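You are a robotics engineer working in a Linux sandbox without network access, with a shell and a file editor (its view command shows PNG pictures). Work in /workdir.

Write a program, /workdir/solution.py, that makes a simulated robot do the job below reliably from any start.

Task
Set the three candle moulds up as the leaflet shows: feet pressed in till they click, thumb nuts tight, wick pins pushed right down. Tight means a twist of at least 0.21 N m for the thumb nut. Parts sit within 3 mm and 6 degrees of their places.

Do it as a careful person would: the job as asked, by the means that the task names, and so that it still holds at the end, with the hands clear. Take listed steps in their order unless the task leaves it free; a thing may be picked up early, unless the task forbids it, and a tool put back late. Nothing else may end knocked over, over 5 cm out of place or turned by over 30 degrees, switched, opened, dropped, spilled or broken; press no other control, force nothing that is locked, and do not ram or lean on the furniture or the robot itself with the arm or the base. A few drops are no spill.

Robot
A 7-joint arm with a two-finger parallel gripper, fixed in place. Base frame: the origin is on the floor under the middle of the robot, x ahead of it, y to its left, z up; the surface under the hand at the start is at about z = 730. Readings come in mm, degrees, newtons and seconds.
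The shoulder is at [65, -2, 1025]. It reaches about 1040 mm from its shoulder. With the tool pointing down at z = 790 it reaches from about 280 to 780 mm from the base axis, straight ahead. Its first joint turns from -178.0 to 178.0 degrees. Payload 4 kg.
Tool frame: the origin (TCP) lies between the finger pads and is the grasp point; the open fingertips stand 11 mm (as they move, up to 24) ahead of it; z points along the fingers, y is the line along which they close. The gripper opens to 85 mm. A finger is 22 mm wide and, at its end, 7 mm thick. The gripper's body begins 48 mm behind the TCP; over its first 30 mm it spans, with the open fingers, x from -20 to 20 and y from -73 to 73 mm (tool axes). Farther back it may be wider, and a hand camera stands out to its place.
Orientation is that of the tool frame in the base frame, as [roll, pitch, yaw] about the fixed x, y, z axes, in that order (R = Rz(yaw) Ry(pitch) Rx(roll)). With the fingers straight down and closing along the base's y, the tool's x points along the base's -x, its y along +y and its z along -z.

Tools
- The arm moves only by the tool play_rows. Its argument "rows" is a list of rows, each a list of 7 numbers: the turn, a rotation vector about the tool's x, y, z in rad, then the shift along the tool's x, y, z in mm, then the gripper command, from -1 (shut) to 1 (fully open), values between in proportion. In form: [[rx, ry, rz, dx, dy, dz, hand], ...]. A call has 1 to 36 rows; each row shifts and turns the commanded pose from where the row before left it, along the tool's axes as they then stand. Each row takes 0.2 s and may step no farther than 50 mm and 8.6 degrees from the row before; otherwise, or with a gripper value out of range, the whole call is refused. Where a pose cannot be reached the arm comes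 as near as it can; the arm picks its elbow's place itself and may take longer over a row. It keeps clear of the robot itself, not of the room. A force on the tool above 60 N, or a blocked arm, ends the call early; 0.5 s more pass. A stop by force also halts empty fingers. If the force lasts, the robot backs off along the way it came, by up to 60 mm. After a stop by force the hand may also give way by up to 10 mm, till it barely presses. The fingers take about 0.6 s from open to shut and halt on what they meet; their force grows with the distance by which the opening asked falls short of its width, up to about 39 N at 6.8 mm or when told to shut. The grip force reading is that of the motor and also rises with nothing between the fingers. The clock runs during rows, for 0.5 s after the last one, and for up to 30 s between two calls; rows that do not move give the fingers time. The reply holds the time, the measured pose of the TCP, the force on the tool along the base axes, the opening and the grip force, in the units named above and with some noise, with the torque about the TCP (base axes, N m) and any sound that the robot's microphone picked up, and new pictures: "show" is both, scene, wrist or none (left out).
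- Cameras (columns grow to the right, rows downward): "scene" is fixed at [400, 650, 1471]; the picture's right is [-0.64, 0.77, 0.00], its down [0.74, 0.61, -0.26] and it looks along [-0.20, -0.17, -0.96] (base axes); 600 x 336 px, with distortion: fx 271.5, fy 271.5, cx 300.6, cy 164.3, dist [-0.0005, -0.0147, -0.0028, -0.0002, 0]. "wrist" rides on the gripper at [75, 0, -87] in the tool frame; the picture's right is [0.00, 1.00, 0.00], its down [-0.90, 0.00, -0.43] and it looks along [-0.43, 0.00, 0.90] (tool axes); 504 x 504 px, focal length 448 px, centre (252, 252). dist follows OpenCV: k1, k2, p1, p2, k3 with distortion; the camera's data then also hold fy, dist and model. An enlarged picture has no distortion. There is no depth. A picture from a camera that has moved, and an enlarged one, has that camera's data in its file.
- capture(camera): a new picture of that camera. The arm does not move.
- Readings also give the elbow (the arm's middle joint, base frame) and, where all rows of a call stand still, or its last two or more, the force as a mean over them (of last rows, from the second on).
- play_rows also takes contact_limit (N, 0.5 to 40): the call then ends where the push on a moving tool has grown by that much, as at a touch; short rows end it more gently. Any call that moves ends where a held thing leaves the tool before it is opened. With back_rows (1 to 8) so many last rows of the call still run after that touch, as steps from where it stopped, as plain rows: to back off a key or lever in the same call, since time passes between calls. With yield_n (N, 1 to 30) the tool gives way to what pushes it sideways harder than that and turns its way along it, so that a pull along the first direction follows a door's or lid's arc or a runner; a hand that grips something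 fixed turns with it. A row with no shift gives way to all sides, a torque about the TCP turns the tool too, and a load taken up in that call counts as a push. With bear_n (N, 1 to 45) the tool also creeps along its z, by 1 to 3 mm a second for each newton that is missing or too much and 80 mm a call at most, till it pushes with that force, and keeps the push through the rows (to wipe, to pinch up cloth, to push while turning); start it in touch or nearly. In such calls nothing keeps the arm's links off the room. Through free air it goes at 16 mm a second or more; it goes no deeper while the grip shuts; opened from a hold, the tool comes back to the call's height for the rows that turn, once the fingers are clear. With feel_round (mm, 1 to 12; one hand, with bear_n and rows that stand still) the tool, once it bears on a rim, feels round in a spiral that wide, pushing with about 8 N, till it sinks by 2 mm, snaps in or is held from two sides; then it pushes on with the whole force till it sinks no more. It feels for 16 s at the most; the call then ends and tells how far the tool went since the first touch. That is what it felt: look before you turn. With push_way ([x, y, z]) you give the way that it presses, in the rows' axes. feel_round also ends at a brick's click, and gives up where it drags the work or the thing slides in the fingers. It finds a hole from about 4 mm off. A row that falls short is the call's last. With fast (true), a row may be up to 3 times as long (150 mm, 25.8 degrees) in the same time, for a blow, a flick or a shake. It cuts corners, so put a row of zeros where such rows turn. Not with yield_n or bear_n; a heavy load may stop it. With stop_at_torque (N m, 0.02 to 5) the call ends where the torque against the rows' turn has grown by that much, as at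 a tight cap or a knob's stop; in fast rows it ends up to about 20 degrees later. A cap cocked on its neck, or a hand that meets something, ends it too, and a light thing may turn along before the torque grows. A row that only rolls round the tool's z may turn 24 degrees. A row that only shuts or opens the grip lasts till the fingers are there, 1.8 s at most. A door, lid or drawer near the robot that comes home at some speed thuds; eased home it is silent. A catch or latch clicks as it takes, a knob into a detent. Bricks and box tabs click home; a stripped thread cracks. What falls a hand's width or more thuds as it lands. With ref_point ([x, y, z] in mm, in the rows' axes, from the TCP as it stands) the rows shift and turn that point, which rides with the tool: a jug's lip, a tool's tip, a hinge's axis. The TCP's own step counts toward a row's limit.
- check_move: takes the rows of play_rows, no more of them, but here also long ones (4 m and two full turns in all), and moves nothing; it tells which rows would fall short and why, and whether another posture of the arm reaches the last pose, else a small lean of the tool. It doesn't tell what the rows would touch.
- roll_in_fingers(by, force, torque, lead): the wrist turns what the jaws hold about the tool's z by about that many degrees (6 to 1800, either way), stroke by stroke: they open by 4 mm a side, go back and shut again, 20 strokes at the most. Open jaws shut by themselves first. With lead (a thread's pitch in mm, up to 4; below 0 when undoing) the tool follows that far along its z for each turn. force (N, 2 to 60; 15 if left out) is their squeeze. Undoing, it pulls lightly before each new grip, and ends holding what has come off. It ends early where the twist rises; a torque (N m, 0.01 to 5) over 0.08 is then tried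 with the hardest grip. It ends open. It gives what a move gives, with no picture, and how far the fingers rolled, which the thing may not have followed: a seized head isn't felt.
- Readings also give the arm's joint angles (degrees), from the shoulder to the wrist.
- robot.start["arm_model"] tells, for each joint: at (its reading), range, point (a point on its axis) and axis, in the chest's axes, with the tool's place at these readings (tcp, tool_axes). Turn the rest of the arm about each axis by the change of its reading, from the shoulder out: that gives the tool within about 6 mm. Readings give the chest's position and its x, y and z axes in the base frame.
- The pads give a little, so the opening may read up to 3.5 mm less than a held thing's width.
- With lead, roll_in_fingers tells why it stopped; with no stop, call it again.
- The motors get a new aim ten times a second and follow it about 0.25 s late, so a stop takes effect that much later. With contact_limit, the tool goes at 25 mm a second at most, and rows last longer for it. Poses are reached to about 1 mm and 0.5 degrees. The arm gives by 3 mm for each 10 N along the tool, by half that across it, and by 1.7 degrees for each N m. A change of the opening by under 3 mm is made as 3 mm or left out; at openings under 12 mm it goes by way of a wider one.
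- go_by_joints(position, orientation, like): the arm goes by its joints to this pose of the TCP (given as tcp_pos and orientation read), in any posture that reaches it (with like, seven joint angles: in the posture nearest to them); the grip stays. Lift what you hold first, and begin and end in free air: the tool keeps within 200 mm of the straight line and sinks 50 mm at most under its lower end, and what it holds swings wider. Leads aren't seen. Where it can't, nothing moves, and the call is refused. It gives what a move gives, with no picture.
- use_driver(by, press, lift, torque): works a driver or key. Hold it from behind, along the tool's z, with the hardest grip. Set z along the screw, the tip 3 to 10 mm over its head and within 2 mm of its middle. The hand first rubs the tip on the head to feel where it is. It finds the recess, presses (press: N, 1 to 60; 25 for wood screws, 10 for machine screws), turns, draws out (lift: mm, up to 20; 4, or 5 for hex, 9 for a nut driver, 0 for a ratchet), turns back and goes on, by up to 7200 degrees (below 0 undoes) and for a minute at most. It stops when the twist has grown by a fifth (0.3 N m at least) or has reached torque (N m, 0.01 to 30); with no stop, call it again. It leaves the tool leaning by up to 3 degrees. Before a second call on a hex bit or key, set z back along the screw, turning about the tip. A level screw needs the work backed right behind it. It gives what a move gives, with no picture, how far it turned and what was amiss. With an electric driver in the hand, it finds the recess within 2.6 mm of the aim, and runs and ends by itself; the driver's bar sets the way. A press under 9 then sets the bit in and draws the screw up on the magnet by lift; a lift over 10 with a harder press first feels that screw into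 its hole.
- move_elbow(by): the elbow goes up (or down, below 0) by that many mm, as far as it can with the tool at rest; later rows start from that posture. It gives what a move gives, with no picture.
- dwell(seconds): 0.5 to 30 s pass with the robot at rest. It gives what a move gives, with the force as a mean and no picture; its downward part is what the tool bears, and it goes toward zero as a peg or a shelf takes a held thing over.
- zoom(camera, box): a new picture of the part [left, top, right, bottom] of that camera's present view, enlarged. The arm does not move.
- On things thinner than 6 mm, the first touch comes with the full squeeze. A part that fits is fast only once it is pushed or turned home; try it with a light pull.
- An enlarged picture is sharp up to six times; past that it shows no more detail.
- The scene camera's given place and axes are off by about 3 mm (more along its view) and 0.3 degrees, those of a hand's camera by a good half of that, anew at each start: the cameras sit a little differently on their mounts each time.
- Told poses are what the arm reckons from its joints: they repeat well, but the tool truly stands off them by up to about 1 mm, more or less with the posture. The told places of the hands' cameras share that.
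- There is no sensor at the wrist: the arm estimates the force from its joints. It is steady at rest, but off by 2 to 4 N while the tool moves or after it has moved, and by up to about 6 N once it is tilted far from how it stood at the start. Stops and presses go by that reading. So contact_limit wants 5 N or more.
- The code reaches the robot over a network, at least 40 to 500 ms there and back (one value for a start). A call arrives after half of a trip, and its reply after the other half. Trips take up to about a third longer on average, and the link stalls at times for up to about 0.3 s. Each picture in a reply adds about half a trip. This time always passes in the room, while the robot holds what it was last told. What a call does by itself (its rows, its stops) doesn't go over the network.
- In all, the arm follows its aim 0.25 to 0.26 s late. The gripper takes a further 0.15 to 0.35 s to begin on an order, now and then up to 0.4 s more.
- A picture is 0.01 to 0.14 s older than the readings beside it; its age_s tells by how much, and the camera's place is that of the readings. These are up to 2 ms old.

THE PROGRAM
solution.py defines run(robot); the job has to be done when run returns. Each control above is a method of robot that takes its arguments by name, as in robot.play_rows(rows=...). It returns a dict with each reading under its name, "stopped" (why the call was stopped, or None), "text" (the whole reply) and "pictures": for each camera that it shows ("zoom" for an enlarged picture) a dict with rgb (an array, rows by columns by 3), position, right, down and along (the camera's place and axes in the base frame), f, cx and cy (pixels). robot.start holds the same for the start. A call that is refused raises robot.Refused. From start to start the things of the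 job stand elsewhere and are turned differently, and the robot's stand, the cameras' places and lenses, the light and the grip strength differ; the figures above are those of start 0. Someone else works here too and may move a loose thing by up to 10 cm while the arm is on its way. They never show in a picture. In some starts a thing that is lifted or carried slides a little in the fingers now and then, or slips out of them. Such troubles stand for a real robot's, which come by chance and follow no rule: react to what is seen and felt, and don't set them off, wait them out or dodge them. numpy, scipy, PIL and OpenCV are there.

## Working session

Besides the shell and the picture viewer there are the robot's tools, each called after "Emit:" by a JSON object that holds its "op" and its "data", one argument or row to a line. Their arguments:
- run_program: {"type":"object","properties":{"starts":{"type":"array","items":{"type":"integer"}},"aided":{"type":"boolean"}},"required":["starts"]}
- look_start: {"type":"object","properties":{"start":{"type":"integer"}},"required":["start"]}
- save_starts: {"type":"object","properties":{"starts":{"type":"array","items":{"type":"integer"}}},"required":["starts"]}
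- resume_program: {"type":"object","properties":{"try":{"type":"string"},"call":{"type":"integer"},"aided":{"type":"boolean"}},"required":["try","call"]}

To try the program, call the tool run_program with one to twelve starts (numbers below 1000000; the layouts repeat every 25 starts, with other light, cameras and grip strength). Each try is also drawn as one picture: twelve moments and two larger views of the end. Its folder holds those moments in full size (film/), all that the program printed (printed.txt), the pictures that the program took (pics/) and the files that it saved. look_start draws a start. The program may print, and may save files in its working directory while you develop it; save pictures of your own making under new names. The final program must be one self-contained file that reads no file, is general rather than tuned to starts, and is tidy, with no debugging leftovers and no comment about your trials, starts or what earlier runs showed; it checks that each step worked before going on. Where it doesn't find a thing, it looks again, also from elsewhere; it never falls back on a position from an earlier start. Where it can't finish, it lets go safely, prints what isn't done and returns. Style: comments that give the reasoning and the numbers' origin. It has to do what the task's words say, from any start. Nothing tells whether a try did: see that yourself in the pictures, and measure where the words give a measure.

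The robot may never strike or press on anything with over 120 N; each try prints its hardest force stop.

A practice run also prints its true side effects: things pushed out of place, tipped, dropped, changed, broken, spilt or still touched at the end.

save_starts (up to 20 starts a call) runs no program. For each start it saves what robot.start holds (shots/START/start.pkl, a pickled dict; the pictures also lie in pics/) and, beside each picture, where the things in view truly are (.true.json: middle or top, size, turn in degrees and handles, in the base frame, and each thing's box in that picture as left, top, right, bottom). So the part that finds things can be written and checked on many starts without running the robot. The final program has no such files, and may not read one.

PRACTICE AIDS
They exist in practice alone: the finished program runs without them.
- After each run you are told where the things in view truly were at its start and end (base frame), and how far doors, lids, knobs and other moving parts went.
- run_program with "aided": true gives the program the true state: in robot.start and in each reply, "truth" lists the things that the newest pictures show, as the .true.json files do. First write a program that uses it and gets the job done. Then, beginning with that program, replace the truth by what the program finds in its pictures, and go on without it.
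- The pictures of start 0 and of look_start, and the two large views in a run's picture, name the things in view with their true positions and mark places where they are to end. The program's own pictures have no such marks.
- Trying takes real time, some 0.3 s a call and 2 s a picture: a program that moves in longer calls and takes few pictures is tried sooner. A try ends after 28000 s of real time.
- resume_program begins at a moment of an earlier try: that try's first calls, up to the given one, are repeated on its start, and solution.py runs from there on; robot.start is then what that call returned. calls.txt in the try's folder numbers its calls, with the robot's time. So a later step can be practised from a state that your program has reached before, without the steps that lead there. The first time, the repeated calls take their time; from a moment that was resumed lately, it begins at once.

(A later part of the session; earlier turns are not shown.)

```bash
cd /workdir && cat src/d_scene.py src/e_search.py
```

```text
# ------------------------------------------------------------------------------------------------
# The parts, the free space, and plans that keep to it
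# ------------------------------------------------------------------------------------------------

PLAY = 10.0     # the fingers open this much wider than a part: 5 mm a side, for errors of about 1
GATE = 60.0     # from this far back the camera sees a whole part, clear of the fingers
LIFT = 50.0     # draws a pin out of its holder, which is 40 mm high
ROOMY = 14.0    # the distance kept from things on the way
# What a plan costs at best (see Room.cost): the fingertips always come close to what a part goes on.
USUAL_COST = {"foot": 4, "tube": 3, "bridge": 10, "nut": 4, "pin": 20}
# The tilts at which a part rests. The hand turns it by 110 degrees at the most, so one that is
# upside down goes onto its side first; where there is no room for that, it is moved as it lies.
TILTS = {"foot": (0, 90, 180), "tube": (0, 90), "bridge": (0,), "nut": (0, 90, 180), "pin": (87,)}


class Grasp(NamedTuple):
    T: np.ndarray       # the tool's pose in the part's frame
    width: float
    pitch: float        # against the part's axis
    cost: float
    direct: bool        # whether the part can go into its place with it
    style: tuple        # the same for grasps that differ only by the part's symmetry


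class Part:
    """A part of the set: how it looks, how it may be held, and where it belongs and was last seen.

    tint is its colour against the board's grey (see View.tint); bare metal has none. holds lists
    pairs of a height on its axis that the pads cover, and how far past it the fingertips go. The
    deepest comes first and is much preferred, as a carried part may slide by some millimetres.
    The tool may pitch by up to lean against that axis while the part goes in. The part first
    touches its place, given in the plate's frame, at entry above its final height, and is let go
    at rest above it.
    """

    def __init__(self, name, shape, sides, width, tint, holds, lean, place, entry, rest=0.0):
        self.name, self.shape, self.sides, self.width = name, shape, sides, width
        self.kind = name.split()[-1]
        self.tint = tint and np.array(tint)
        self.holds, self.lean = holds, lean
        self.place, self.entry, self.rest = pose(place), entry, rest
        self.hold = holds[0][0] * UP
        self.box = np.c_[shape.low, shape.high][None]
        self.turns = [pose(axes=turn(2, angle)) for angle in np.arange(0, 360, 360 / min(sides, 16))]
        self.ends = [np.eye(4)]     # a tube and the bridge are the same upside down
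        if self.kind in ("tube", "bridge"):
            self.ends.append(turned(np.eye(4), turn(0, 180), shape.middle))
        self.T = None
        self.placed = self.done = False
        self.fast = False           # clicked in or on its thread: a pull would drag the plate along
        self.failed = []            # tool poses from which taking it has gone wrong
        self.moves = 0              # how often it has been set down for a better grip
        self.gap, self.firm = THREAD_RUN, 0     # a nut's way to go, and how often it felt tight

    def like(self, T, other):
        """The pose that looks the same as T and is turned least from the other one."""
        T = min((T @ end @ spin for end in self.ends for spin in self.turns),
                key=lambda A: turn_between(A, other))
        if self.sides == ROUND:
            T = pose(T[:3, 3], swing(other[:3, 2], T[:3, 2]) @ other[:3, :3])
        return T

    @cached_property
    def grasps(self):
        """All ways to bring the pads onto two opposite sides.

        Weak grasps are shallow, near a pad's edge, near the end of a side, or across corners. They
        are for parts that lie badly, and only serve to stand them up; but a pin can't stand, and
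        needs little grip.
        """
        sides = [(0, self.width, 0)]
        if self.sides == 6:
            sides.append((30, self.width / np.cos(np.radians(30)), 0))
        if self.sides <= 4:
            sides += [(0, self.width, way * self.shape.high[0] * 0.6) for way in (-1, 1)]
        grasps = []
        for (angle, width, along), pitch, (rank, (height, bite)), aside in itertools.product(
                sides, np.arange(-180, 180, 7.5), enumerate(self.holds), (0, -6, 6, -9, 9)):
            weak = (width != self.width) + (along != 0) + (bite < 4) + (aside / 6) ** 2
            shallow = rank * (0.5 if self.kind == "tube" else 4)    # a tube has length to spare
            direct = abs(pitch) <= self.lean and (not weak or self.kind == "pin")
            R = turn(2, angle) @ DOWN @ turn(1, pitch)
            T = pose([along, 0, height] + R @ [aside, 0, bite - fingertip(width)], R)
            grasps += [Grasp(spin @ T, width, pitch, shallow + 2 * weak, direct,
                             (angle, pitch, rank, aside, along)) for spin in self.turns]
        return grasps


def rested(part, R):
    """The part turned by R and touching the level z = 0, with the place to hold it over the origin."""
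    return pose([*-(R @ part.hold)[:2], -(part.shape.cloud @ R[2]).min()], R)


def make_parts():
    """The parts in the leaflet's order."""
    red, blue, green = (0.9, -0.15), (-0.45, 0.45), (-0.55, -0.5)
    # Fingers that hold a foot deep can't follow it into its seat: it drops the last few mm.
    feet = [Part(f"{name} foot", foot_shape(sides, r), sides, 2 * r, tint,
                 [(11, 7), (12, 6), (14, 5), (16, 4.5)], 16, (x, 0, PLATE_THICK), SEAT_HIGH, 5.0)
            for (name, (sides, r, x)), tint in zip(MOULDS.items(), (red, blue, green))]
    tubes = [Part(f"{name} tube", tube_shape(sides, r), sides, 2 * r - 6, None,
                  [(60, 10), (68, 10), (48, 10)], 16, (x, 0, PLATE_THICK + FLANGE_HIGH),
                  FOOT_HIGH - FLANGE_HIGH)
             for name, (sides, r, x) in MOULDS.items()]
    bridge = Part("bridge", BRIDGE, 2, 24, (0.12, -0.2), [(8, 5), (10, 3), (11, 2)], 8,
                  (0, 0, BRIDGE_Z), POST_TOP - BRIDGE_Z)
    top = BRIDGE_Z + BRIDGE_THICK
    # A nut slides down its post till the thread takes it.
    nuts = [Part("thumb nut", NUT, 12, 29, (0.1, -0.45), [(10, 6.5), (11, 5), (11, 2.5)], 8,
                 (x, 0, top), POST_TOP - top, 6.8) for x in (-POST_X, POST_X)]
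    pins = [Part("wick pin", PIN, ROUND, 14.8, (0.2, -0.2), [(111, 7), (113, 6), (113, 3)], 45,
                 (x, 0, top - PIN_ROD), PIN_ROD, 4.0) for _, _, x in MOULDS.values()]
    return feet + tubes + [bridge] + nuts + pins


class Scene:
    """What is known to stand where."""

    def __init__(self):
        self.parts = make_parts()
        self.board = self.holder = self.plate = None
        self.grey = self.table_tint = None  # the tints of board and table, in this camera and light
        self.assembly = PLATE               # the plate with the parts that are on it
        self.clutter = np.zeros((0, 3))     # points on things that don't belong to the set

    def of_kind(self, kind):
        return [part for part in self.parts if part.kind == kind]

    def move_plate(self, plate):
        for part in self.parts:
            if part.placed:
                part.T = plate @ inverse(self.plate) @ part.T
        self.plate = plate

    def mark(self, part, placed):
        part.placed = placed
        self.assembly = joined([(PLATE, np.eye(4))] + [(p.shape, inverse(self.plate) @ p.T)
                                                       for p in self.parts if p.placed])

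    def accept(self, part, T):
        """Whether T is the part's place, or a little above it. If so, it now counts as placed."""
        place = part.like(self.plate @ part.place, T)
        *aside, above = apply(inverse(place) @ T, part.hold) - part.hold
        askew = part.kind != "nut" and turn_between(place, T) > 12
        if (askew or np.hypot(*aside) > 2.5 or angle_between(T[:3, 2], UP) > 7
                or not -3 < above < (27 if part.kind == "pin" else part.rest + 2.5)):
            return False
        part.T = levelled(T, place[2, 3] + (max(above, 0) if part.rest else 0))
        self.mark(part, True)
        return True

    def places(self, part):
        """The poses in which a part may be let go."""
        return [shifted(self.plate @ part.place @ spin, part.rest * UP) for spin in part.turns]

    def haunts(self, part):
        """Poses in which to look for a part first: the last one known, and the holder's holes."""
        poses = [] if part.T is None else [part.T]
        if part.kind == "pin":
            others = [pin.T for pin in self.of_kind("pin") if pin is not part and pin.T is not None]
            holes = [self.holder @ pose([x, 0, 0]) for x in HOLDER_HOLES]
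            poses += [hole for hole in holes if all(distance(hole, T) > 20 for T in others)]
        return poses

    def things(self, without=None):
        things = [(PLATE, self.plate), (HOLDER, self.holder)]
        things += [(part.shape, part.T) for part in self.parts if part is not without]
        return [(shape, T) for shape, T in things if T is not None]

    def faces(self, without=None):
        return np.concatenate([apply(T, shape.faces) for shape, T in self.things(without)])

    def ground(self, points, border=0.0):
        """The height of the table, the board or the seats' rims under these points."""
        height = np.full(len(points), TABLE_Z)
        for T, half, high in ((self.board, BOARD_HALF, BOARD_THICK),
                              (self.plate, PLATE_HALF, PLATE_THICK + SEAT_HIGH)):
            if T is not None:
                over = (abs(apply(inverse(T), points)[:, :2]) < half + border).all(axis=1)
                height[over] = T[2, 3] + high
        return height


class Room:
    """The free space, as it is with one part taken out."""

    def __init__(self, scene, without=None):
        self.scene = scene
        points = np.concatenate([apply(T, shape.cloud) for shape, T in scene.things(without)]
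                                + [scene.clutter])
        self.points = points[points[:, 2] > scene.ground(points, 1) + 1]

    def gaps(self, T, boxes):
        """How far these boxes at T are above the ground, and from other things (30 mm at most)."""
        corners = box_corners(boxes)
        edges = (corners[:, [0, 1, 2, 3, 0, 1, 4, 5]] + corners[:, [4, 5, 6, 7, 2, 3, 6, 7]]) / 2
        outer = apply(T, np.concatenate([corners, edges], axis=1).reshape(-1, 3))
        low, high = boxes[..., 0], boxes[..., 1]
        points = apply(inverse(T), self.points)
        near = ((points > low.min(axis=0) - 30) & (points < high.max(axis=0) + 30)).all(axis=1)
        outside = np.maximum(abs(points[near, None] - (low + high) / 2) - (high - low) / 2, 0)
        return ((outer[:, 2] - self.scene.ground(outer, 3)).min(),
                np.sqrt((outside ** 2).sum(axis=2).min(initial=30 ** 2)))

    def cost(self, T, width, rise, limit=np.inf):
        """How awkward it is to grip or let go at T; infinite where it would be over the limit.

        The open hand comes or goes along its axis, and the shut hand straight up by rise.
        """
        back = [backed(T, by) for by in (0, 20, 40, GATE)]
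        raised = [shifted(T, height * UP) for height in np.arange(rise, 5, -25)]
        cost, least = max(map(strain, back + raised)), np.inf
        for A, opening in [(T, width)] + [(A, width + PLAY) for A in back] + [
                (A, width) for A in raised]:
            if cost + 25 / least >= limit:
                return np.inf
            above, aside = self.gaps(A, hand_boxes(opening))
            if above < 1.5 or aside < 2:
                return np.inf
            least = min(least, aside)
        return cost + 25 / least

    def best_spot(self, G, width, spots, rise):
        """Of these poses for a part held with the tool at G, the handiest, after its cost."""
        best = np.inf, None
        for least, spot in sorted(((strain(spot @ G), spot) for spot in spots), key=first):
            if least + 25 / 30 >= best[0]:
                break
            best = min(best, (self.cost(spot @ G, width, rise, best[0]), spot), key=first)
        return best

    def free_spots(self, part, tilt=0):
        """Poses for a part on the roomiest few spots of the board within easy reach.

        A part that isn't upright has to lie so that the leaning hand can turn it further. It may
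        drop the last 3 mm, since the fingers that turn a nut over stand out past it.
        """
        board = self.scene.board
        corners = apply(self.scene.plate, grid(np.eye(4), PLATE_HALF, 19.9))
        things = cKDTree(np.r_[self.points, corners][:, :2])
        points = grid(shifted(board, BOARD_THICK * UP), BOARD_HALF - 50, 20)
        merit = (np.minimum(things.query(points[:, :2])[0], 90)
                 - abs(np.linalg.norm((points - SHOULDER)[:, :2], axis=1) - 460) / 8)
        resting = rested(part, turn(0, tilt))
        onward = [grasp for grasp in part.grasps if abs(abs(grasp.pitch) - tilt + 45) < 8
                  and abs((resting @ grasp.T)[2, 1]) < 0.01 and apply(
                      resting @ grasp.T, box_corners(hand_boxes(grasp.width)))[..., 2].min() > 1.5]
        onward = sorted(onward, key=lambda grasp: grasp.cost)[:4]
        spots = []
        while len(spots) < 60 and merit.max() > -np.inf:
            point = points[merit.argmax()]
            merit[np.linalg.norm(points - point, axis=1) < 35] = -np.inf
            for yaw in range(0, 360, 15):
                T = pose(point, board[:3, :3] @ turn(2, yaw)) @ resting
                cloud = apply(T, part.shape.cloud[::3])
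                if (things.query(cloud[:, :2])[0].min() > 20
                        and (abs(apply(inverse(board), cloud)[:, :2]) < BOARD_HALF - 10).all()
                        and (not tilt or any(self.cost(T @ grasp.T, grasp.width, LIFT, 10) < np.inf
                                             for grasp in onward))):
                    spots.append(T)
        return [shifted(T @ spin, 3 * UP) for T in spots for spin in part.turns] if tilt else spots

    def plan(self, part, spots, rise, direct):
        """The best way to take a part to one of these poses.

        Returns the cost of taking it, that of setting it down, the part's pose and the grasp.
        """
        options = []
        for T, grasp in itertools.product([part.T @ end for end in part.ends], part.grasps):
            tool = T @ grasp.T
            if (grasp.direct or not direct) and (least := strain(tool)) < np.inf:
                again = sum(turn_between(tool, other) < 25 for other in part.failed)
                options.append((least, grasp.cost + 3 * again, T, grasp))
        best, settings = (np.inf, 0, None, None), {}
        for least, extra, T, grasp in sorted(options, key=lambda option: sum(option[:2])):
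            setting = settings.get(grasp.style, 25 / 30)
            if least + extra + setting + 25 / 30 >= sum(best[:2]):
                continue
< truncated lines 281-328 >
...T, shape.points[i[some]]) - view.eye) @ R).astype(np.float32)
             + (shifts @ R).astype(np.float32)[:, None])
        at = q[..., :2] * (view.f / np.maximum(q[..., 2:], 1)) + view.centre.astype(np.float32)
        field = sample(view.directions(apply(T, shape.middle)), at)
        total += field[..., 0] @ (nx * nx - ny * ny) + field[..., 1] @ (2 * nx * ny)
        count += sample(view.clear, at).mean(axis=1)
    # Half a view's worth of misses is added, so that a scrap at a picture's edge can't win.
    return total / 80 / (count + 0.5)


def matches(shape, poses, views, spots, most, apart):
    """The best poses of the shape, among these poses round the origin shifted to these spots.

    The outline depends on where a thing is seen from, so it is drawn anew for each 120 mm square.
    """
    if not len(spots):
        return []
    scores, which = np.zeros(len(spots)), np.zeros(len(spots), int)
    squares = np.unique((spots[:, :2] - spots[:, :2].min(axis=0)) // 120, axis=0,
                        return_inverse=True)[1].ravel()
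    for square in np.unique(squares):
        i = np.flatnonzero(squares == square)
        middle = spots[i].mean(axis=0)
        seeing = [view for view in views if view.sees(spots[i]).any()]
        table = np.array([sweep(shape, shifted(T, middle), seeing, spots[i] - middle)
                          for T in poses])
        scores[i], which[i] = table.max(axis=0), table.argmax(axis=0)
    found = []
    while len(found) < most and scores.max() > 0:
        best = scores.argmax()
        found.append(shifted(poses[which[best]], spots[best]))
        scores[np.linalg.norm(spots - spots[best], axis=1) < apart] = 0
    return found


NUDGES = np.array(list(itertools.product(np.arange(-3, 3.1, 1.5), repeat=3)))


def climb(shape, T, views, about, axes=(0, 1, 2)):
    """Shifts a rough pose, and turns it about these of its axes, while the edges agree better.

    A fit alone may take the inner edge of a thin rim for the outer one; this is too coarse for that.
    """
    best = 0
    for step in (7, 3.5):
        angle = np.degrees(step / shape.radius)
        spins = [EYE] + [turn(T[:3, axis], way * angle) for axis in axes for way in (-1, 1)]
        for _ in range(6):
            poses = [turned(T, R, apply(T, about)) for R in spins]
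            table = np.array([sweep(shape, A, views, NUDGES) for A in poses])
            if table.max() < best + 0.005:
                break
            spin, nudge = np.unravel_index(table.argmax(), table.shape)
            best, T = table.max(), shifted(poses[spin], NUDGES[nudge])
    return T


WIDE, NARROW = (5, 4, 3, 3, 2, 2, 1.5, 1.5), (3, 2, 2, 1.5, 1, 1)    # a fit's reaches


def find_flat(shape, views, spots, yaws):
    """Looks for the plate or the board on these spots. Returns the best fit's merit, and its pose."""
    poses = [pose(axes=turn(2, yaw)) for yaw in yaws]
    found = [(0, None)]
    for T in matches(shape, poses, views, spots, 3, 20):
        for yaw in (0, 180):    # end for end they look nearly the same, so both ways are fitted
            A = climb(shape, T @ pose(axes=turn(2, yaw)), views, (0, 0, 0), axes=[2])
            A = fit(shape, A, views, (8, 8, 3, 0.01, 0.01, 15), WIDE)
            share, count = agreement(shape, A, views)
            found.append((share * min(count / 350, 1), levelled(A, T[2, 3])))
    return max(found, key=first)


def calibrate(survey, close, plate):
    """The error of the camera's mount, and the plate's pose.

    close holds four views of the plate with the hand turned by quarters. Each alone puts the plate
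    off its place by the mount's error, which turns with the hand; so their mean is a good start.
    """
    views, seeming = survey + close, []
    for view in views:
        view.camera = view.told
    for view in close:
        T, = matches(PLATE, [pose(axes=plate[:3, :3])], [view], grid(plate, 14, 2), 1, 20) or [plate]
        T = climb(PLATE, T, [view], (0, 0, 0), axes=[2])
        seeming.append(fit(PLATE, T, [view], (8, 8, 3, 0.01, 0.01, 5), WIDE))
    plate = levelled(np.mean(seeming, axis=0), BOARD_Z)
    mount = pose(np.mean([(plate - T)[:3, 3] @ view.told[:3, :3]
                          for T, view in zip(seeming, close)], axis=0))
    moved = np.r_[mount[:3, 3], 0, 0, 0]
    # The mount is off by about 2 mm and 0.2 degrees. The plate lies level, on the board.
    prior = np.diag(1 / np.r_[[2.0] * 3, [0.004] * 3, 9, 9, 0.1, 1e-4, 1e-4, 0.1] ** 2)
    for reach in (3, 2, 2, 1.5, 1, 0.7, 0.7):
        above = plate[2, 3] - BOARD_Z
        matrix, vector = prior.copy(), -prior @ np.r_[moved, 0, 0, above, 0, 0, 0]
        for view in views:
            view.camera = view.told @ mount
            rows, misses, weights, _ = edge_equations(PLATE, plate, view, reach, plate[:3, 3])
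            spin = rows[:, 3:] + np.cross(plate[:3, 3] - view.eye, rows[:, :3])
            R = view.camera[:3, :3]
            rows = np.c_[-rows[:, :3] @ R, -spin @ R, rows]
            matrix += rows.T @ (rows * weights[:, None])
            vector += rows.T @ (weights * misses)
        step = np.linalg.solve(matrix, vector)
        moved += step[:6]
        mount = mount @ pose(step[:3], cv2.Rodrigues(step[3:6])[0])
        plate = shifted(turned(plate, cv2.Rodrigues(step[9:])[0], plate[:3, 3]), step[6:9])
    return mount, plate


def lying(part, tilts, step):
    """Poses of a part that touch the level z = 0, with the place to hold it over the origin.

    From one to the next, no point of the part moves much farther than step.
    """
    shape, hold = part.shape, part.hold
    coarse = np.degrees(step / np.linalg.norm(shape.cloud - hold, axis=1).max())
    spin = np.degrees(step / np.linalg.norm(shape.cloud[:, :2], axis=1).max())
    for tilt in tilts:
        rolls = np.arange(0, 360 / part.sides, spin)
        yaws = np.arange(0, 360, coarse / max(np.sin(np.radians(tilt)), 1e-3))
        if part.kind == "bridge":
            yaws, rolls = np.arange(0, 360 if tilt else 180, spin), [0]
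        elif tilt == 90:    # on its side it lies on a face, and a tube has two like ends
            yaws, rolls = yaws[yaws < (180 if part.kind == "tube" else 360)], [0]
        for yaw, roll in itertools.product(yaws, rolls):
            yield rested(part, turn(2, yaw) @ turn(0, tilt) @ turn(2, roll))


def colour_share(part, view, scene):
    """A picture of how far each pixel's surroundings have the part's colour."""
    tint = view.tint - scene.grey
    if part.tint is None:   # metal is as grey as the board, but lighter or darker in most places
        mask = (np.linalg.norm(tint, axis=2) < 0.3) & (abs(shade(view, scene) - 1) > 0.2)
        return cv2.GaussianBlur(mask.astype(np.float32), (0, 0), 12)
    along, across = tint @ unit(part.tint), tint @ unit(part.tint[::-1] * [1, -1])
    mask = (along > 0.6 * np.linalg.norm(part.tint)) & (abs(across) < 0.55 * along)
    return cv2.GaussianBlur(mask.astype(np.float32), (0, 0), 3)


def has_colour(part, points, views, scene):
    """For each point, the mean share of the part's colour round it in the views that see it."""
    seen = np.array([view.sees(points) for view in views])
    shares = [pick_up(colour_share(part, view, scene), view.project(points)) for view in views]
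    return (seen * shares).sum(axis=0) / np.maximum(seen.sum(axis=0), 1)


def usual_tint(views, points):
    return np.median(np.concatenate([pick_up(view.tint, view.project(points))[view.sees(points)]
                                     for view in views]), axis=0)


def shade(view, scene):
    """Where a pixel has the tint of the board or table behind it, its brightness against theirs."""
    if view.shade is None:
        rows, columns = np.indices(view.clear.shape)
        rays = np.dstack([columns - view.centre[0], rows - view.centre[1],
                          np.full(rows.shape, view.f)]) @ view.camera[:3, :3].T
        hits = view.eye + rays * (BOARD_Z - view.eye[2]) / rays[..., 2:]
        outside = (abs(apply(inverse(scene.board), hits)[..., :2]) - BOARD_HALF).max(axis=2)
        light, view.shade = view.smooth.sum(axis=2), np.full(rows.shape, np.inf)
        for area, tint in ((outside < 6, scene.grey), (outside > -6, scene.table_tint)):
            alike = area & (np.linalg.norm(view.tint - tint, axis=2) < 0.17) & (view.clear > 0)
            if alike.any():
                view.shade[alike] = light[alike] / np.median(light[alike])
    return view.shade


def stands_out(points, views, scene):
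    """The share of these points that don't look like bare ground: over half for a real part."""
    shades = np.concatenate([pick_up(shade(view, scene), view.project(points[view.sees(points)]))
                             for view in views])
    return ((shades < 0.75) | (shades > 1.3)).sum() / max(len(shades), 1)


SURE, GOOD, LIKELY = 0.68, 0.6, 0.46    # merits of a fit


def measure(part, T, views, scene):
    """Fits a loose part from the guess T. Returns the merit of the fit, and the pose.

    A right fit scores 0.6 to 0.95, or 0.5 for a lying tube, whose sides mirror the table. Straight
    edges of other things may score that much too, so the pose also has to make sense: it rests on
    something, is no other part's, and doesn't frame bare ground. A slight tilt is hard to tell
    from none, so the part counts as upright unless that fits worse.
    """
    shape = part.shape
    views = [view for view in views if view.sees(apply(T, [part.hold]))[0]]
    if not views:
        return 0, T
    mounted = cKDTree(apply(scene.plate, scene.assembly.cloud))
    twins = [apply(other.T, shape.middle) for other in scene.of_kind(part.kind)
             if other is not part and other.T is not None]

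    def merit(T):
        share, count = agreement(shape, T, views)
        cloud = apply(T, shape.cloud)
        lowest = (cloud[:, 2] - scene.ground(cloud)).min()
        floating = min(abs(lowest), mounted.query(cloud, distance_upper_bound=30)[0].min())
        taken = any(np.linalg.norm(apply(T, shape.middle) - twin) < part.width / 2 for twin in twins)
        return (share * count / (count + 20) - (max(floating, -lowest - SEAT_HIGH, 2.5) - 2.5) / 30
                - 0.2 * taken - max(0.35 - stands_out(cloud, views, scene), 0))

    def stood(T):
        T = turned(T, swing(T[:3, 2], UP * np.sign(T[2, 2])), apply(T, part.hold))
        T[2, 3] = scene.ground(T[None, :3, 3])[0] + shape.high[2] * (T[2, 2] < 0)
        doubt = (8, 8, 0.01, 0.7, 0.7, 0.01) if part.kind == "pin" else FLAT    # pins have play
        return fit(shape, T, views, doubt, NARROW)

    near = fit(shape, T, views, (2, 2, 1, 3, 3, 5), NARROW)
    far = fit(shape, climb(shape, T, views, part.hold), views, reaches=NARROW)
    near, far = (max((A @ end for end in part.ends), key=lambda A: A[2, 2]) for A in (near, far))
    # One view hardly tells a small part's tilt, so there the guess is given some credit.
    near, far = (merit(near), near), (merit(far), far)
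    best = near if near[0] + 0.08 * (len(views) == 1) > far[0] else far
    level = [stood(A) for _, A in (near, far) if abs(A[2, 2]) > np.cos(np.radians(10))]
    if part.kind == "nut":      # from above, only its small collar tells which way up it is
        over = turned(T, T[:3, :3] @ DOWN @ T[:3, :3].T, apply(T, shape.middle))
        level += [stood(climb(shape, stood(A), views, part.hold, [2])) for A in (T, over)]
    share, T = max([(merit(A), A) for A in level], key=first, default=(-1, None))
    return (max(share, best[0]), T) if share > min(best[0] - 0.12, SURE) else best


def find_part(part, views, scene, spots, guesses):
    """Looks for a part at these poses, then on these spots. Returns fits, the best first."""
    fits, leads = [measure(part, T, views, scene) for T in guesses], []
    if any(merit >= SURE for merit, _ in fits):
        return sorted(fits, key=first, reverse=True)
    spots = np.c_[spots[:, :2], scene.ground(spots)]
    taken = [apply(T, shape.cloud) for shape, T in scene.things(part) if shape is not HOLDER]
    spots = spots[cKDTree(np.concatenate(taken)[:, :2]).query(spots[:, :2])[0] > part.width / 3]

    def try_out(tilts, spots, most):
        poses = list(lying(part, tilts, 8))
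        spots = spots[has_colour(part, spots + apply(poses[0], part.hold), views, scene) > 0.3]
        for rank, T in enumerate(matches(part.shape, poses, views, spots, most, part.width * 0.8)):
            leads.append((rank, apply(T, part.hold)))
            fits.append(measure(part, T, views, scene))
            if fits[-1][0] >= SURE:
                return True

    # Most parts stand upright or nearly so. Other ways to lie are tried only if none fits well.
    if not (try_out([0], spots, 5) or part.kind in ("tube", "pin") and try_out([90], spots, 5)):
        for _, lead in sorted(leads, key=first)[:6]:
            near = spots[np.linalg.norm((spots - lead)[:, :2], axis=1) < 25]
            if any(try_out(tilts, near, 1) for tilts in ([17], [45], [90], [180])):
                break
    return sorted(fits, key=first, reverse=True)


def find_clutter(views, scene):
    """Points round the space that other things may fill: all that no view has seen through.

    Views from above can't bound the height of wide things, so that is taken from what they are:
    cloths and tins stay under 65 mm, and the leaflet leans back from 15 mm behind the board.
    """
    u, v, h = np.meshgrid(*(np.arange(*span, 6.0) for span in ((-520, 560), (-170, 400), (6, 275))),
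                          indexing="ij")
    filled = h < np.maximum(1.45 * (v - BOARD_HALF[1] - 15), 65)
    points = apply(scene.board, np.stack([u, v, h], axis=-1)[filled])
    empty = points[:, 2] < scene.ground(points, 4) + 4
    for view in views:
        # How far each pixel sees: to the ground, or to one of the known things. Shadows are ground
        # too, but white paper or cloth is not.
        bare = np.float32(9999) * (shade(view, scene) < 1.35)
        free = cv2.morphologyEx(bare, cv2.MORPH_OPEN, np.ones((5, 5)))
        for shape, T in sorted(scene.things(), key=lambda thing: apply(thing[1], thing[0].middle)[2]):
            for face in apply(T, shape.faces):
                corners = np.round(view.project(face)).astype(np.int32)
                depth = float(np.linalg.norm(face - view.eye, axis=1).max())
                cv2.fillConvexPoly(free, corners, depth)
                cv2.polylines(free, [corners], True, depth, 5)
        free = cv2.dilate(free, np.ones((3, 3))) * view.clear
        empty |= np.linalg.norm(points - view.eye, axis=1) < pick_up(free, view.project(points))
    known = cKDTree(np.concatenate([apply(T, shape.cloud) for shape, T in scene.things()]))
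    empty |= known.query(points, distance_upper_bound=12)[0] < 12
    filled[filled] = ~empty
    solid = ndimage.binary_opening(filled, np.ones((2, 2, 1)))
    shell = solid & ~ndimage.binary_erosion(solid, border_value=1)
    return apply(scene.board, np.stack([u, v, h], axis=-1)[shell])
```

```bash
cd /workdir && sed -n 275,314p src/d_scene.py; sed -n 1,20p src/e_search.py
```

```text
                options.append((least, grasp.cost + 3 * again, T, grasp))
        best, settings = (np.inf, 0, None, None), {}
        for least, extra, T, grasp in sorted(options, key=lambda option: sum(option[:2])):
            setting = settings.get(grasp.style, 25 / 30)
            if least + extra + setting + 25 / 30 >= sum(best[:2]):
                continue
            taking = extra + self.cost(T @ grasp.T, grasp.width, LIFT,
                                       sum(best[:2]) - extra - setting)
            if taking < np.inf:
                if grasp.style not in settings:
                    settings[grasp.style] = self.best_spot(grasp.T, grasp.width, spots, rise)[0]
                best = min(best, (taking, settings[grasp.style], T, grasp),
                           key=lambda option: sum(option[:2]))
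        return best

    def route(self, start, roll, goal, opening, load=None):
        """The lowest way from start to goal that keeps clear: up, across and down.

        load is a held part's pose in the tool and its box. Each leg ends with a rest, since the
        arm follows a quarter of a second late and would cut the corner.
        """
        def gap(T):
            return min(*self.gaps(T, hand_boxes(opening)),
                       *(self.gaps(T @ load[0], load[1]) if load else [np.inf]))

        a, b = to_course(start, roll), to_course(goal)
        needs = min(gap(start) - 1, ROOMY), ROOMY, min(gap(goal) - 1, ROOMY)
        best = -np.inf, None
        for rise in range(0, 280, 15):
            top = max(a[2], b[2]) + rise
            corners = [a] + [within_stretch(np.r_[c[:2], top, c[3:]]) for c in (a, b)] + [b]
            legs = [steps_between(p, q) for p, q in itertools.pairwise(corners)]
            spare = min(gap(T) - need for leg, need in zip(legs, needs) for T in leg)
            if spare > best[0]:
                best = spare, [T for leg in legs for T in leg + leg[-1:]]
            if spare >= 0:
                break
        if best[0] < -ROOMY / 2:
            raise Trouble("no free way")
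        return best[1]


# ------------------------------------------------------------------------------------------------
# Finding things whose place isn't known
# ------------------------------------------------------------------------------------------------

def sweep(shape, T, views, shifts):
    """How well the edges' directions agree with the shape at T, for each of many shifts of it."""
    total, count = np.zeros(len(shifts)), np.zeros(len(shifts))
    for view in views:
        i, _, normals = outline(shape, T, view, clip=False)
        some = np.linspace(0, len(i) - 1, min(80, len(i))).astype(int)
        R, (nx, ny) = view.camera[:3, :3], normals[some].T.astype(np.float32)
        q = (((apply(T, shape.points[i[some]]) - view.eye) @ R).astype(np.float32)
             + (shifts @ R).astype(np.float32)[:, None])
        at = q[..., :2] * (view.f / np.maximum(q[..., 2:], 1)) + view.centre.astype(np.float32)
        field = sample(view.directions(apply(T, shape.middle)), at)
        total += field[..., 0] @ (nx * nx - ny * ny) + field[..., 1] @ (2 * nx * ny)
        count += sample(view.clear, at).mean(axis=1)
    # Half a view's worth of misses is added, so that a scrap at a picture's edge can't win.
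```

```bash
cd /workdir && sed -n 1,300p src/f_job.py
```

```text
# ------------------------------------------------------------------------------------------------
# The job
# ------------------------------------------------------------------------------------------------

TIGHT = 0.3     # N m. The task asks for 0.21; the fingers slip on a nut at about 0.45
NUT_BITE = 6.5  # the fingertips stay this far above a nut's underside: on its rim, not its collar


class Job:
    def __init__(self, robot):
        self.arm, self.scene = Arm(robot), Scene()
        self.held = self.in_hand = None     # the part in the fingers, and its pose in the tool
        self.origin = None                  # where that part lay
        self.tight = False
        # Going round the board the same way each time would wind the arm's first joint to its stop.
        self.way_round = itertools.cycle((1, -1))

    # Moving and looking -------------------------------------------------------------------------

    def check(self):
        """Raises Trouble if the last move was stopped, or has lost the part."""
        if self.held and self.arm.width < self.held.width - 6:
            raise Trouble(f"the {self.held.name} slipped out")
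        if self.arm.stopped:
            raise Trouble(self.arm.stopped)

    def travel(self, goal):
        arm = self.arm
        if arm.turned_over:
            arm.untangle()
        load = self.held and (self.in_hand, self.held.box)
        arm.follow(Room(self.scene, self.held).route(arm.tool, arm.roll, goal, arm.width, load))
        self.check()
        if distance(arm.tool, goal) > 10 or turn_between(arm.tool, goal) > 5:
            raise FellShort("the arm fell short")

    def look_down(self, point):
        self.travel(overview(point))
        return self.arm.look()

    def look_twice(self, point):
        """Two views from above, 170 mm apart, so that they tell heights as well."""
        aside = 85 * unit(np.cross(UP, point - SHOULDER))
        return [self.look_down(point + way * aside) for way in (-1, 1)]

    def behind_others(self, views, part):
        """The views, told what may hide this part in them."""
        for view in views:
            view.cover = np.r_[view.hand, self.scene.faces(part)]
        return views

    # Finding things -----------------------------------------------------------------------------

    def find_plate(self, leads):
        """Looks at these points in turn till the plate shows, then makes sure from right above."""
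        scene = self.scene
        for point in leads:
            for needed, half in ((0.38, 230), (0.6, 40)):
                views = [self.look_down(point)]
                merit, plate = find_flat(scene.assembly, views, grid(pose([*point[:2], BOARD_Z]),
                                                                    half, 6), range(0, 180, 4))
                if merit < needed:
                    break
                point = plate[:3, 3]
            else:
                return scene.move_plate(plate)
        raise Trouble("the base plate is not to be seen")

    def survey(self):
        """Views of the board and 130 mm round it, in which each spot shows at least twice."""
        path = [(x, -150) for x in (-300, -100, 110, 320)] + [(x, 140) for x in (320, 110, -100, -300)]
        return [self.look_down(apply(self.scene.plate, [x, y, 0]))
                for x, y in path[::next(self.way_round)]]

    def take_stock(self):
        """Finds the plate, the board, every part and the other things, and calibrates the camera."""
        arm, scene = self.arm, self.scene
        arm.shift(max(CLEAR_Z - arm.tool[2, 3], 0) * UP)
        ahead = heading(arm.tool[:3, 3] - SHOULDER)
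        self.find_plate([SHOULDER + turn(2, angle) @ [570, 0, 0] for angle in
                         sorted(range(-90, 120, 26), key=lambda angle: abs(angle - ahead))])
        views = self.survey()
        middle, close = scene.plate[:3, 3], []
        for twist in (135, 45, -45, -135):      # the fingertips pass 25 mm over the posts
            self.travel(pose(middle + (POST_TOP + 36) * UP,
                             turn(2, heading(middle - SHOULDER) + twist) @ DOWN))
            close.append(arm.look())
        # End for end, only the plate's outer seats differ. All these views together settle that.
        fits = []
        for yaw in (0, 180):
            mount, plate = calibrate(views, close, scene.plate @ pose(axes=turn(2, yaw)))
            fits.append((agreement(PLATE, plate, views + close)[0], mount, plate))
        share, arm.mount, plate = max(fits, key=first)
        if share < 0.7:     # it is nearly 0.9 when all is well
            raise Trouble("the views of the base plate don't agree")
        scene.plate = levelled(plate, BOARD_Z)
        for view in views:
            view.camera = view.told @ arm.mount

        yaw = heading(plate[:3, 0])
        merit, board = find_flat(BOARD, views, grid(levelled(plate, TABLE_Z), 110, 5),
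                                 yaw + np.arange(-12, 12.1, 1))
        if merit < 0.4:
            raise Trouble("the board is not to be seen")
        if board[:3, 1] @ (middle - SHOULDER) < 0:      # the holder is on the far side
            board = board @ pose(axes=turn(2, 180))
        scene.board, scene.holder = board, board @ pose(HOLDER_PLACE)
        points = grid(board, BOARD_HALF + 30, 10)
        scene.grey = usual_tint(views, points[scene.ground(points, -8) > TABLE_Z])
        scene.table_tint = usual_tint(views, points[scene.ground(points, 8) == TABLE_Z])
        self.find_parts(scene.parts, views)
        scene.clutter = find_clutter(views, scene)

    def find_parts(self, parts, views):
        """Finds these parts in a survey. The plain ones come first, and then can't mislead."""
        scene, unsure = self.scene, []
        spots = grid(scene.board @ pose([0, 40, 0]), BOARD_HALF + [160, 95], 4)
        for part in sorted(parts, key=lambda part: (part.tint is None, -part.sides)):
            fits = find_part(part, self.behind_others(views, part), scene, spots, scene.haunts(part))
            if fits and fits[0][0] >= SURE:
                part.T = fits[0][1]
            else:
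                unsure.append((part, [apply(T, part.hold) for _, T in fits]))
        for part, leads in unsure:
            others = cKDTree(scene.faces().mean(axis=1))
            leads = [point for i, point in enumerate(leads) if others.query(point)[0] > 22
                     and all(np.linalg.norm(point - earlier) > 50 for earlier in leads[:i])]
            self.find_near(part, leads[:4], 50)

    def find_near(self, part, points, half):
        """Looks closer round each of these points, till the part is found. Returns the merit."""
        best = LIKELY, None
        for point in points:
            views = self.behind_others(self.look_twice(point), part)
            best = max([best] + find_part(part, views, self.scene, grid(pose(point), half, 4),
                                          self.scene.haunts(part)), key=first)
            if best[0] >= SURE:
                break
        merit, part.T = best
        return merit

    def find_again(self, part, point):
        """A part has been moved, has slipped, or wasn't where it seemed to be."""
        if point is None or self.find_near(part, [point], 140) < GOOD:
            self.find_parts([part], self.survey())
        if part.T is None:
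            raise Trouble(f"the {part.name} is not to be seen")

    def measure_plate(self, views):
        """The plate is loose and creeps when it is touched, so it is measured before each use."""
        scene = self.scene
        share, plate = refit(scene.assembly, scene.plate, views,
                             lambda: [climb(scene.assembly, scene.plate, views, (0, 0, 0), [2])],
                             0.6, (3, 3, 0.5, 0.01, 0.01, 2))
        if share < 0.45:
            raise PlateMoved("the base plate has moved")
        # A slight error in the camera's height is kept in the pose, as it holds for the parts too.
        scene.move_plate(levelled(plate, np.clip(plate[2, 3], BOARD_Z - 1.5, BOARD_Z + 1.5)))

    def measure_held(self, views):
        """A part turns to the pads as they shut, and may slide between them on the way."""
        arm, part = self.arm, self.held
        expected = arm.tool @ self.in_hand
        along, closing = expected[:3, 2], arm.tool[:3, 1]
        aside = unit(np.cross(closing, along))
        axes = np.c_[aside, np.cross(along, aside), along]
        # One camera hardly tells how far off a thin pin is; but a pin only slides along itself.
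        thin = part.kind == "pin"
        doubt = (0.5 if thin else 3, 0.5, 3, 1, 5, 0.01 if part.sides == ROUND else 3)

        def others():
            slides = itertools.product([0] if thin else [0, -4, 4], [0], range(-12, 7, 3))
            return ([shifted(expected, axes @ slide) for slide in slides]
                    + ([] if thin else [climb(part.shape, expected, views, part.hold)]))

        share, T = refit(part.shape, expected, views, others, 0.8, doubt, axes=axes, about=part.hold)
        if share < 0.4:
            raise Trouble(f"the {part.name} doesn't show in the fingers")
        self.in_hand = inverse(arm.tool) @ part.like(T, arm.tool @ self.in_hand)
        for view in views:
            view.cover = np.r_[view.hand, apply(T, part.shape.faces)]

    # Taking and setting down --------------------------------------------------------------------

    def choose(self, part):
        """A grasp for the part, and the poses to set it down in first, if that is better or needed."""
        room = Room(self.scene, part)
        rise = part.entry - part.rest + 20
        taking, setting, T, grasp = room.plan(part, self.scene.places(part), rise, True)
        cost, spots = taking + setting, None
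        if cost > USUAL_COST[part.kind] + 5 + 10 * part.moves:
            for tilt in TILTS[part.kind]:
                free = room.free_spots(part, tilt)
                staged = room.plan(part, free, 20, False)
                if staged[0] + USUAL_COST[part.kind] + 4 < cost and staged[1] < np.inf:
                    cost, T, grasp, spots = 0, *staged[2:], free
                if cost < np.inf:
                    break
        if cost == np.inf:
            raise Trouble(f"there is no room to take the {part.name}")
        part.T = T
        return grasp, spots

    def take(self, part):
        """Picks a part up. Returns the poses to stand it in, or None if it can go to its place."""
        arm, scene = self.arm, self.scene
        needed = 0.5
        for _ in range(5):
            grasp, spots = self.choose(part)
            part.failed.append(part.T @ grasp.T)
            arm.grip(grasp.width + PLAY)
            self.travel(backed(part.T @ grasp.T, GATE))
            merit, T = measure(part, part.T, self.behind_others([arm.look()], part), scene)
            if merit < needed:
                before = apply(part.T, part.hold)
                self.find_again(part, before)
                if np.linalg.norm(apply(part.T, part.hold) - before) < 3:
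                    needed = 0.3    # it is there, but shows badly from so near
                part.failed.pop()
                continue
            part.T = part.like(T, part.T)
            goal = part.T @ grasp.T
            if (distance(backed(goal, GATE), arm.tool) < 15
                    and Room(scene, part).cost(goal, grasp.width, LIFT) < np.inf):
                break
            part.failed.pop()
        else:
            raise Trouble(f"the {part.name} can't be made out")
        for by in (35, 22):
            arm.line(backed(goal, by))
        if not arm.line(goal, contact_limit=10):
            arm.shift((goal[:3, 3] - arm.tool[:3, 3]) * 0.7)
        elif distance(arm.tool, goal) < 3:      # the fingertips have met the board a little early
            arm.shift(2.5 * UP)
        self.check()
        arm.grip(0)
        if not -4.5 < arm.width - grasp.width < 3 and not -4.5 < arm.width - part.width < 3:
            raise Trouble(f"the fingers didn't get the {part.name}")
        self.held, self.in_hand, self.origin = part, inverse(grasp.T), part.T
        arm.sounds.clear()
        arm.shift(LIFT * UP, step=10)
        self.check()
        part.failed.pop()
        return spots

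    def hover(self, spots, rise):
        """Carries the held part to this height over the handiest of these poses, and returns that."""
        G = inverse(self.in_hand)
        room = Room(self.scene, self.held)
        spot = room.best_spot(G, max(self.arm.width, self.held.width), spots, rise - 12)[1]
        if spot is None:
            raise Trouble(f"there is no room to set the {self.held.name} down")
        self.travel(from_course(within_stretch(to_course(shifted(spot, rise * UP) @ G), LONGEST - 4)))
        return spot

    def let_go(self):
        arm, part = self.arm, self.held
        part.T, self.held = arm.tool @ self.in_hand, None
        arm.grip(max(arm.width, part.width) + PLAY)
        arm.retreat(GATE)

    def set_down(self, spots):
        """Sets the held part down in the handiest of these poses."""
        arm = self.arm
        spot = self.hover(spots, LIFT)
        self.measure_held([arm.look()])
        arm.line(shifted(spot, LIFT * UP) @ inverse(self.in_hand))
        arm.line(shifted(spot, 5 * UP) @ inverse(self.in_hand), contact_limit=12)
        self.check()
        arm.shift(-9 * UP, step=2, contact_limit=5)
        self.held.moves += 1
        self.let_go()

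    def put_aside(self):
        """Sets the held part on a free spot or back where it lay, if there is room for that."""
        part = self.held
        with suppress(Trouble):
            self.set_down(Room(self.scene, part).free_spots(part, TILTS[part.kind][0]) + [self.origin])

    # Fitting parts ------------------------------------------------------------------------------

    def sight(self):
        """Measures the held part and its place in one picture, so that the camera's errors cancel.

        Returns the frame in which the place is given. A pin's hole is small, and is in the bridge,
        which has play on the posts; so it is measured itself, in an enlarged picture as well.
        """
        arm, scene = self.arm, self.scene
        views = [arm.look()]
        if self.held.kind == "pin":
            views.append(arm.look(apply(arm.tool @ self.in_hand, -4 * UP)))
        self.measure_held(views)
        self.measure_plate(views[:1])
        if self.held.kind != "pin":
            return scene.plate
        bridge, = scene.of_kind("bridge")
        bridge.T = fit(BRIDGE, bridge.T, views, (1, 1, 0.3, 0.01, 0.01, 1))
        return bridge.like(bridge.T, scene.plate) @ inverse(bridge.place)
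```

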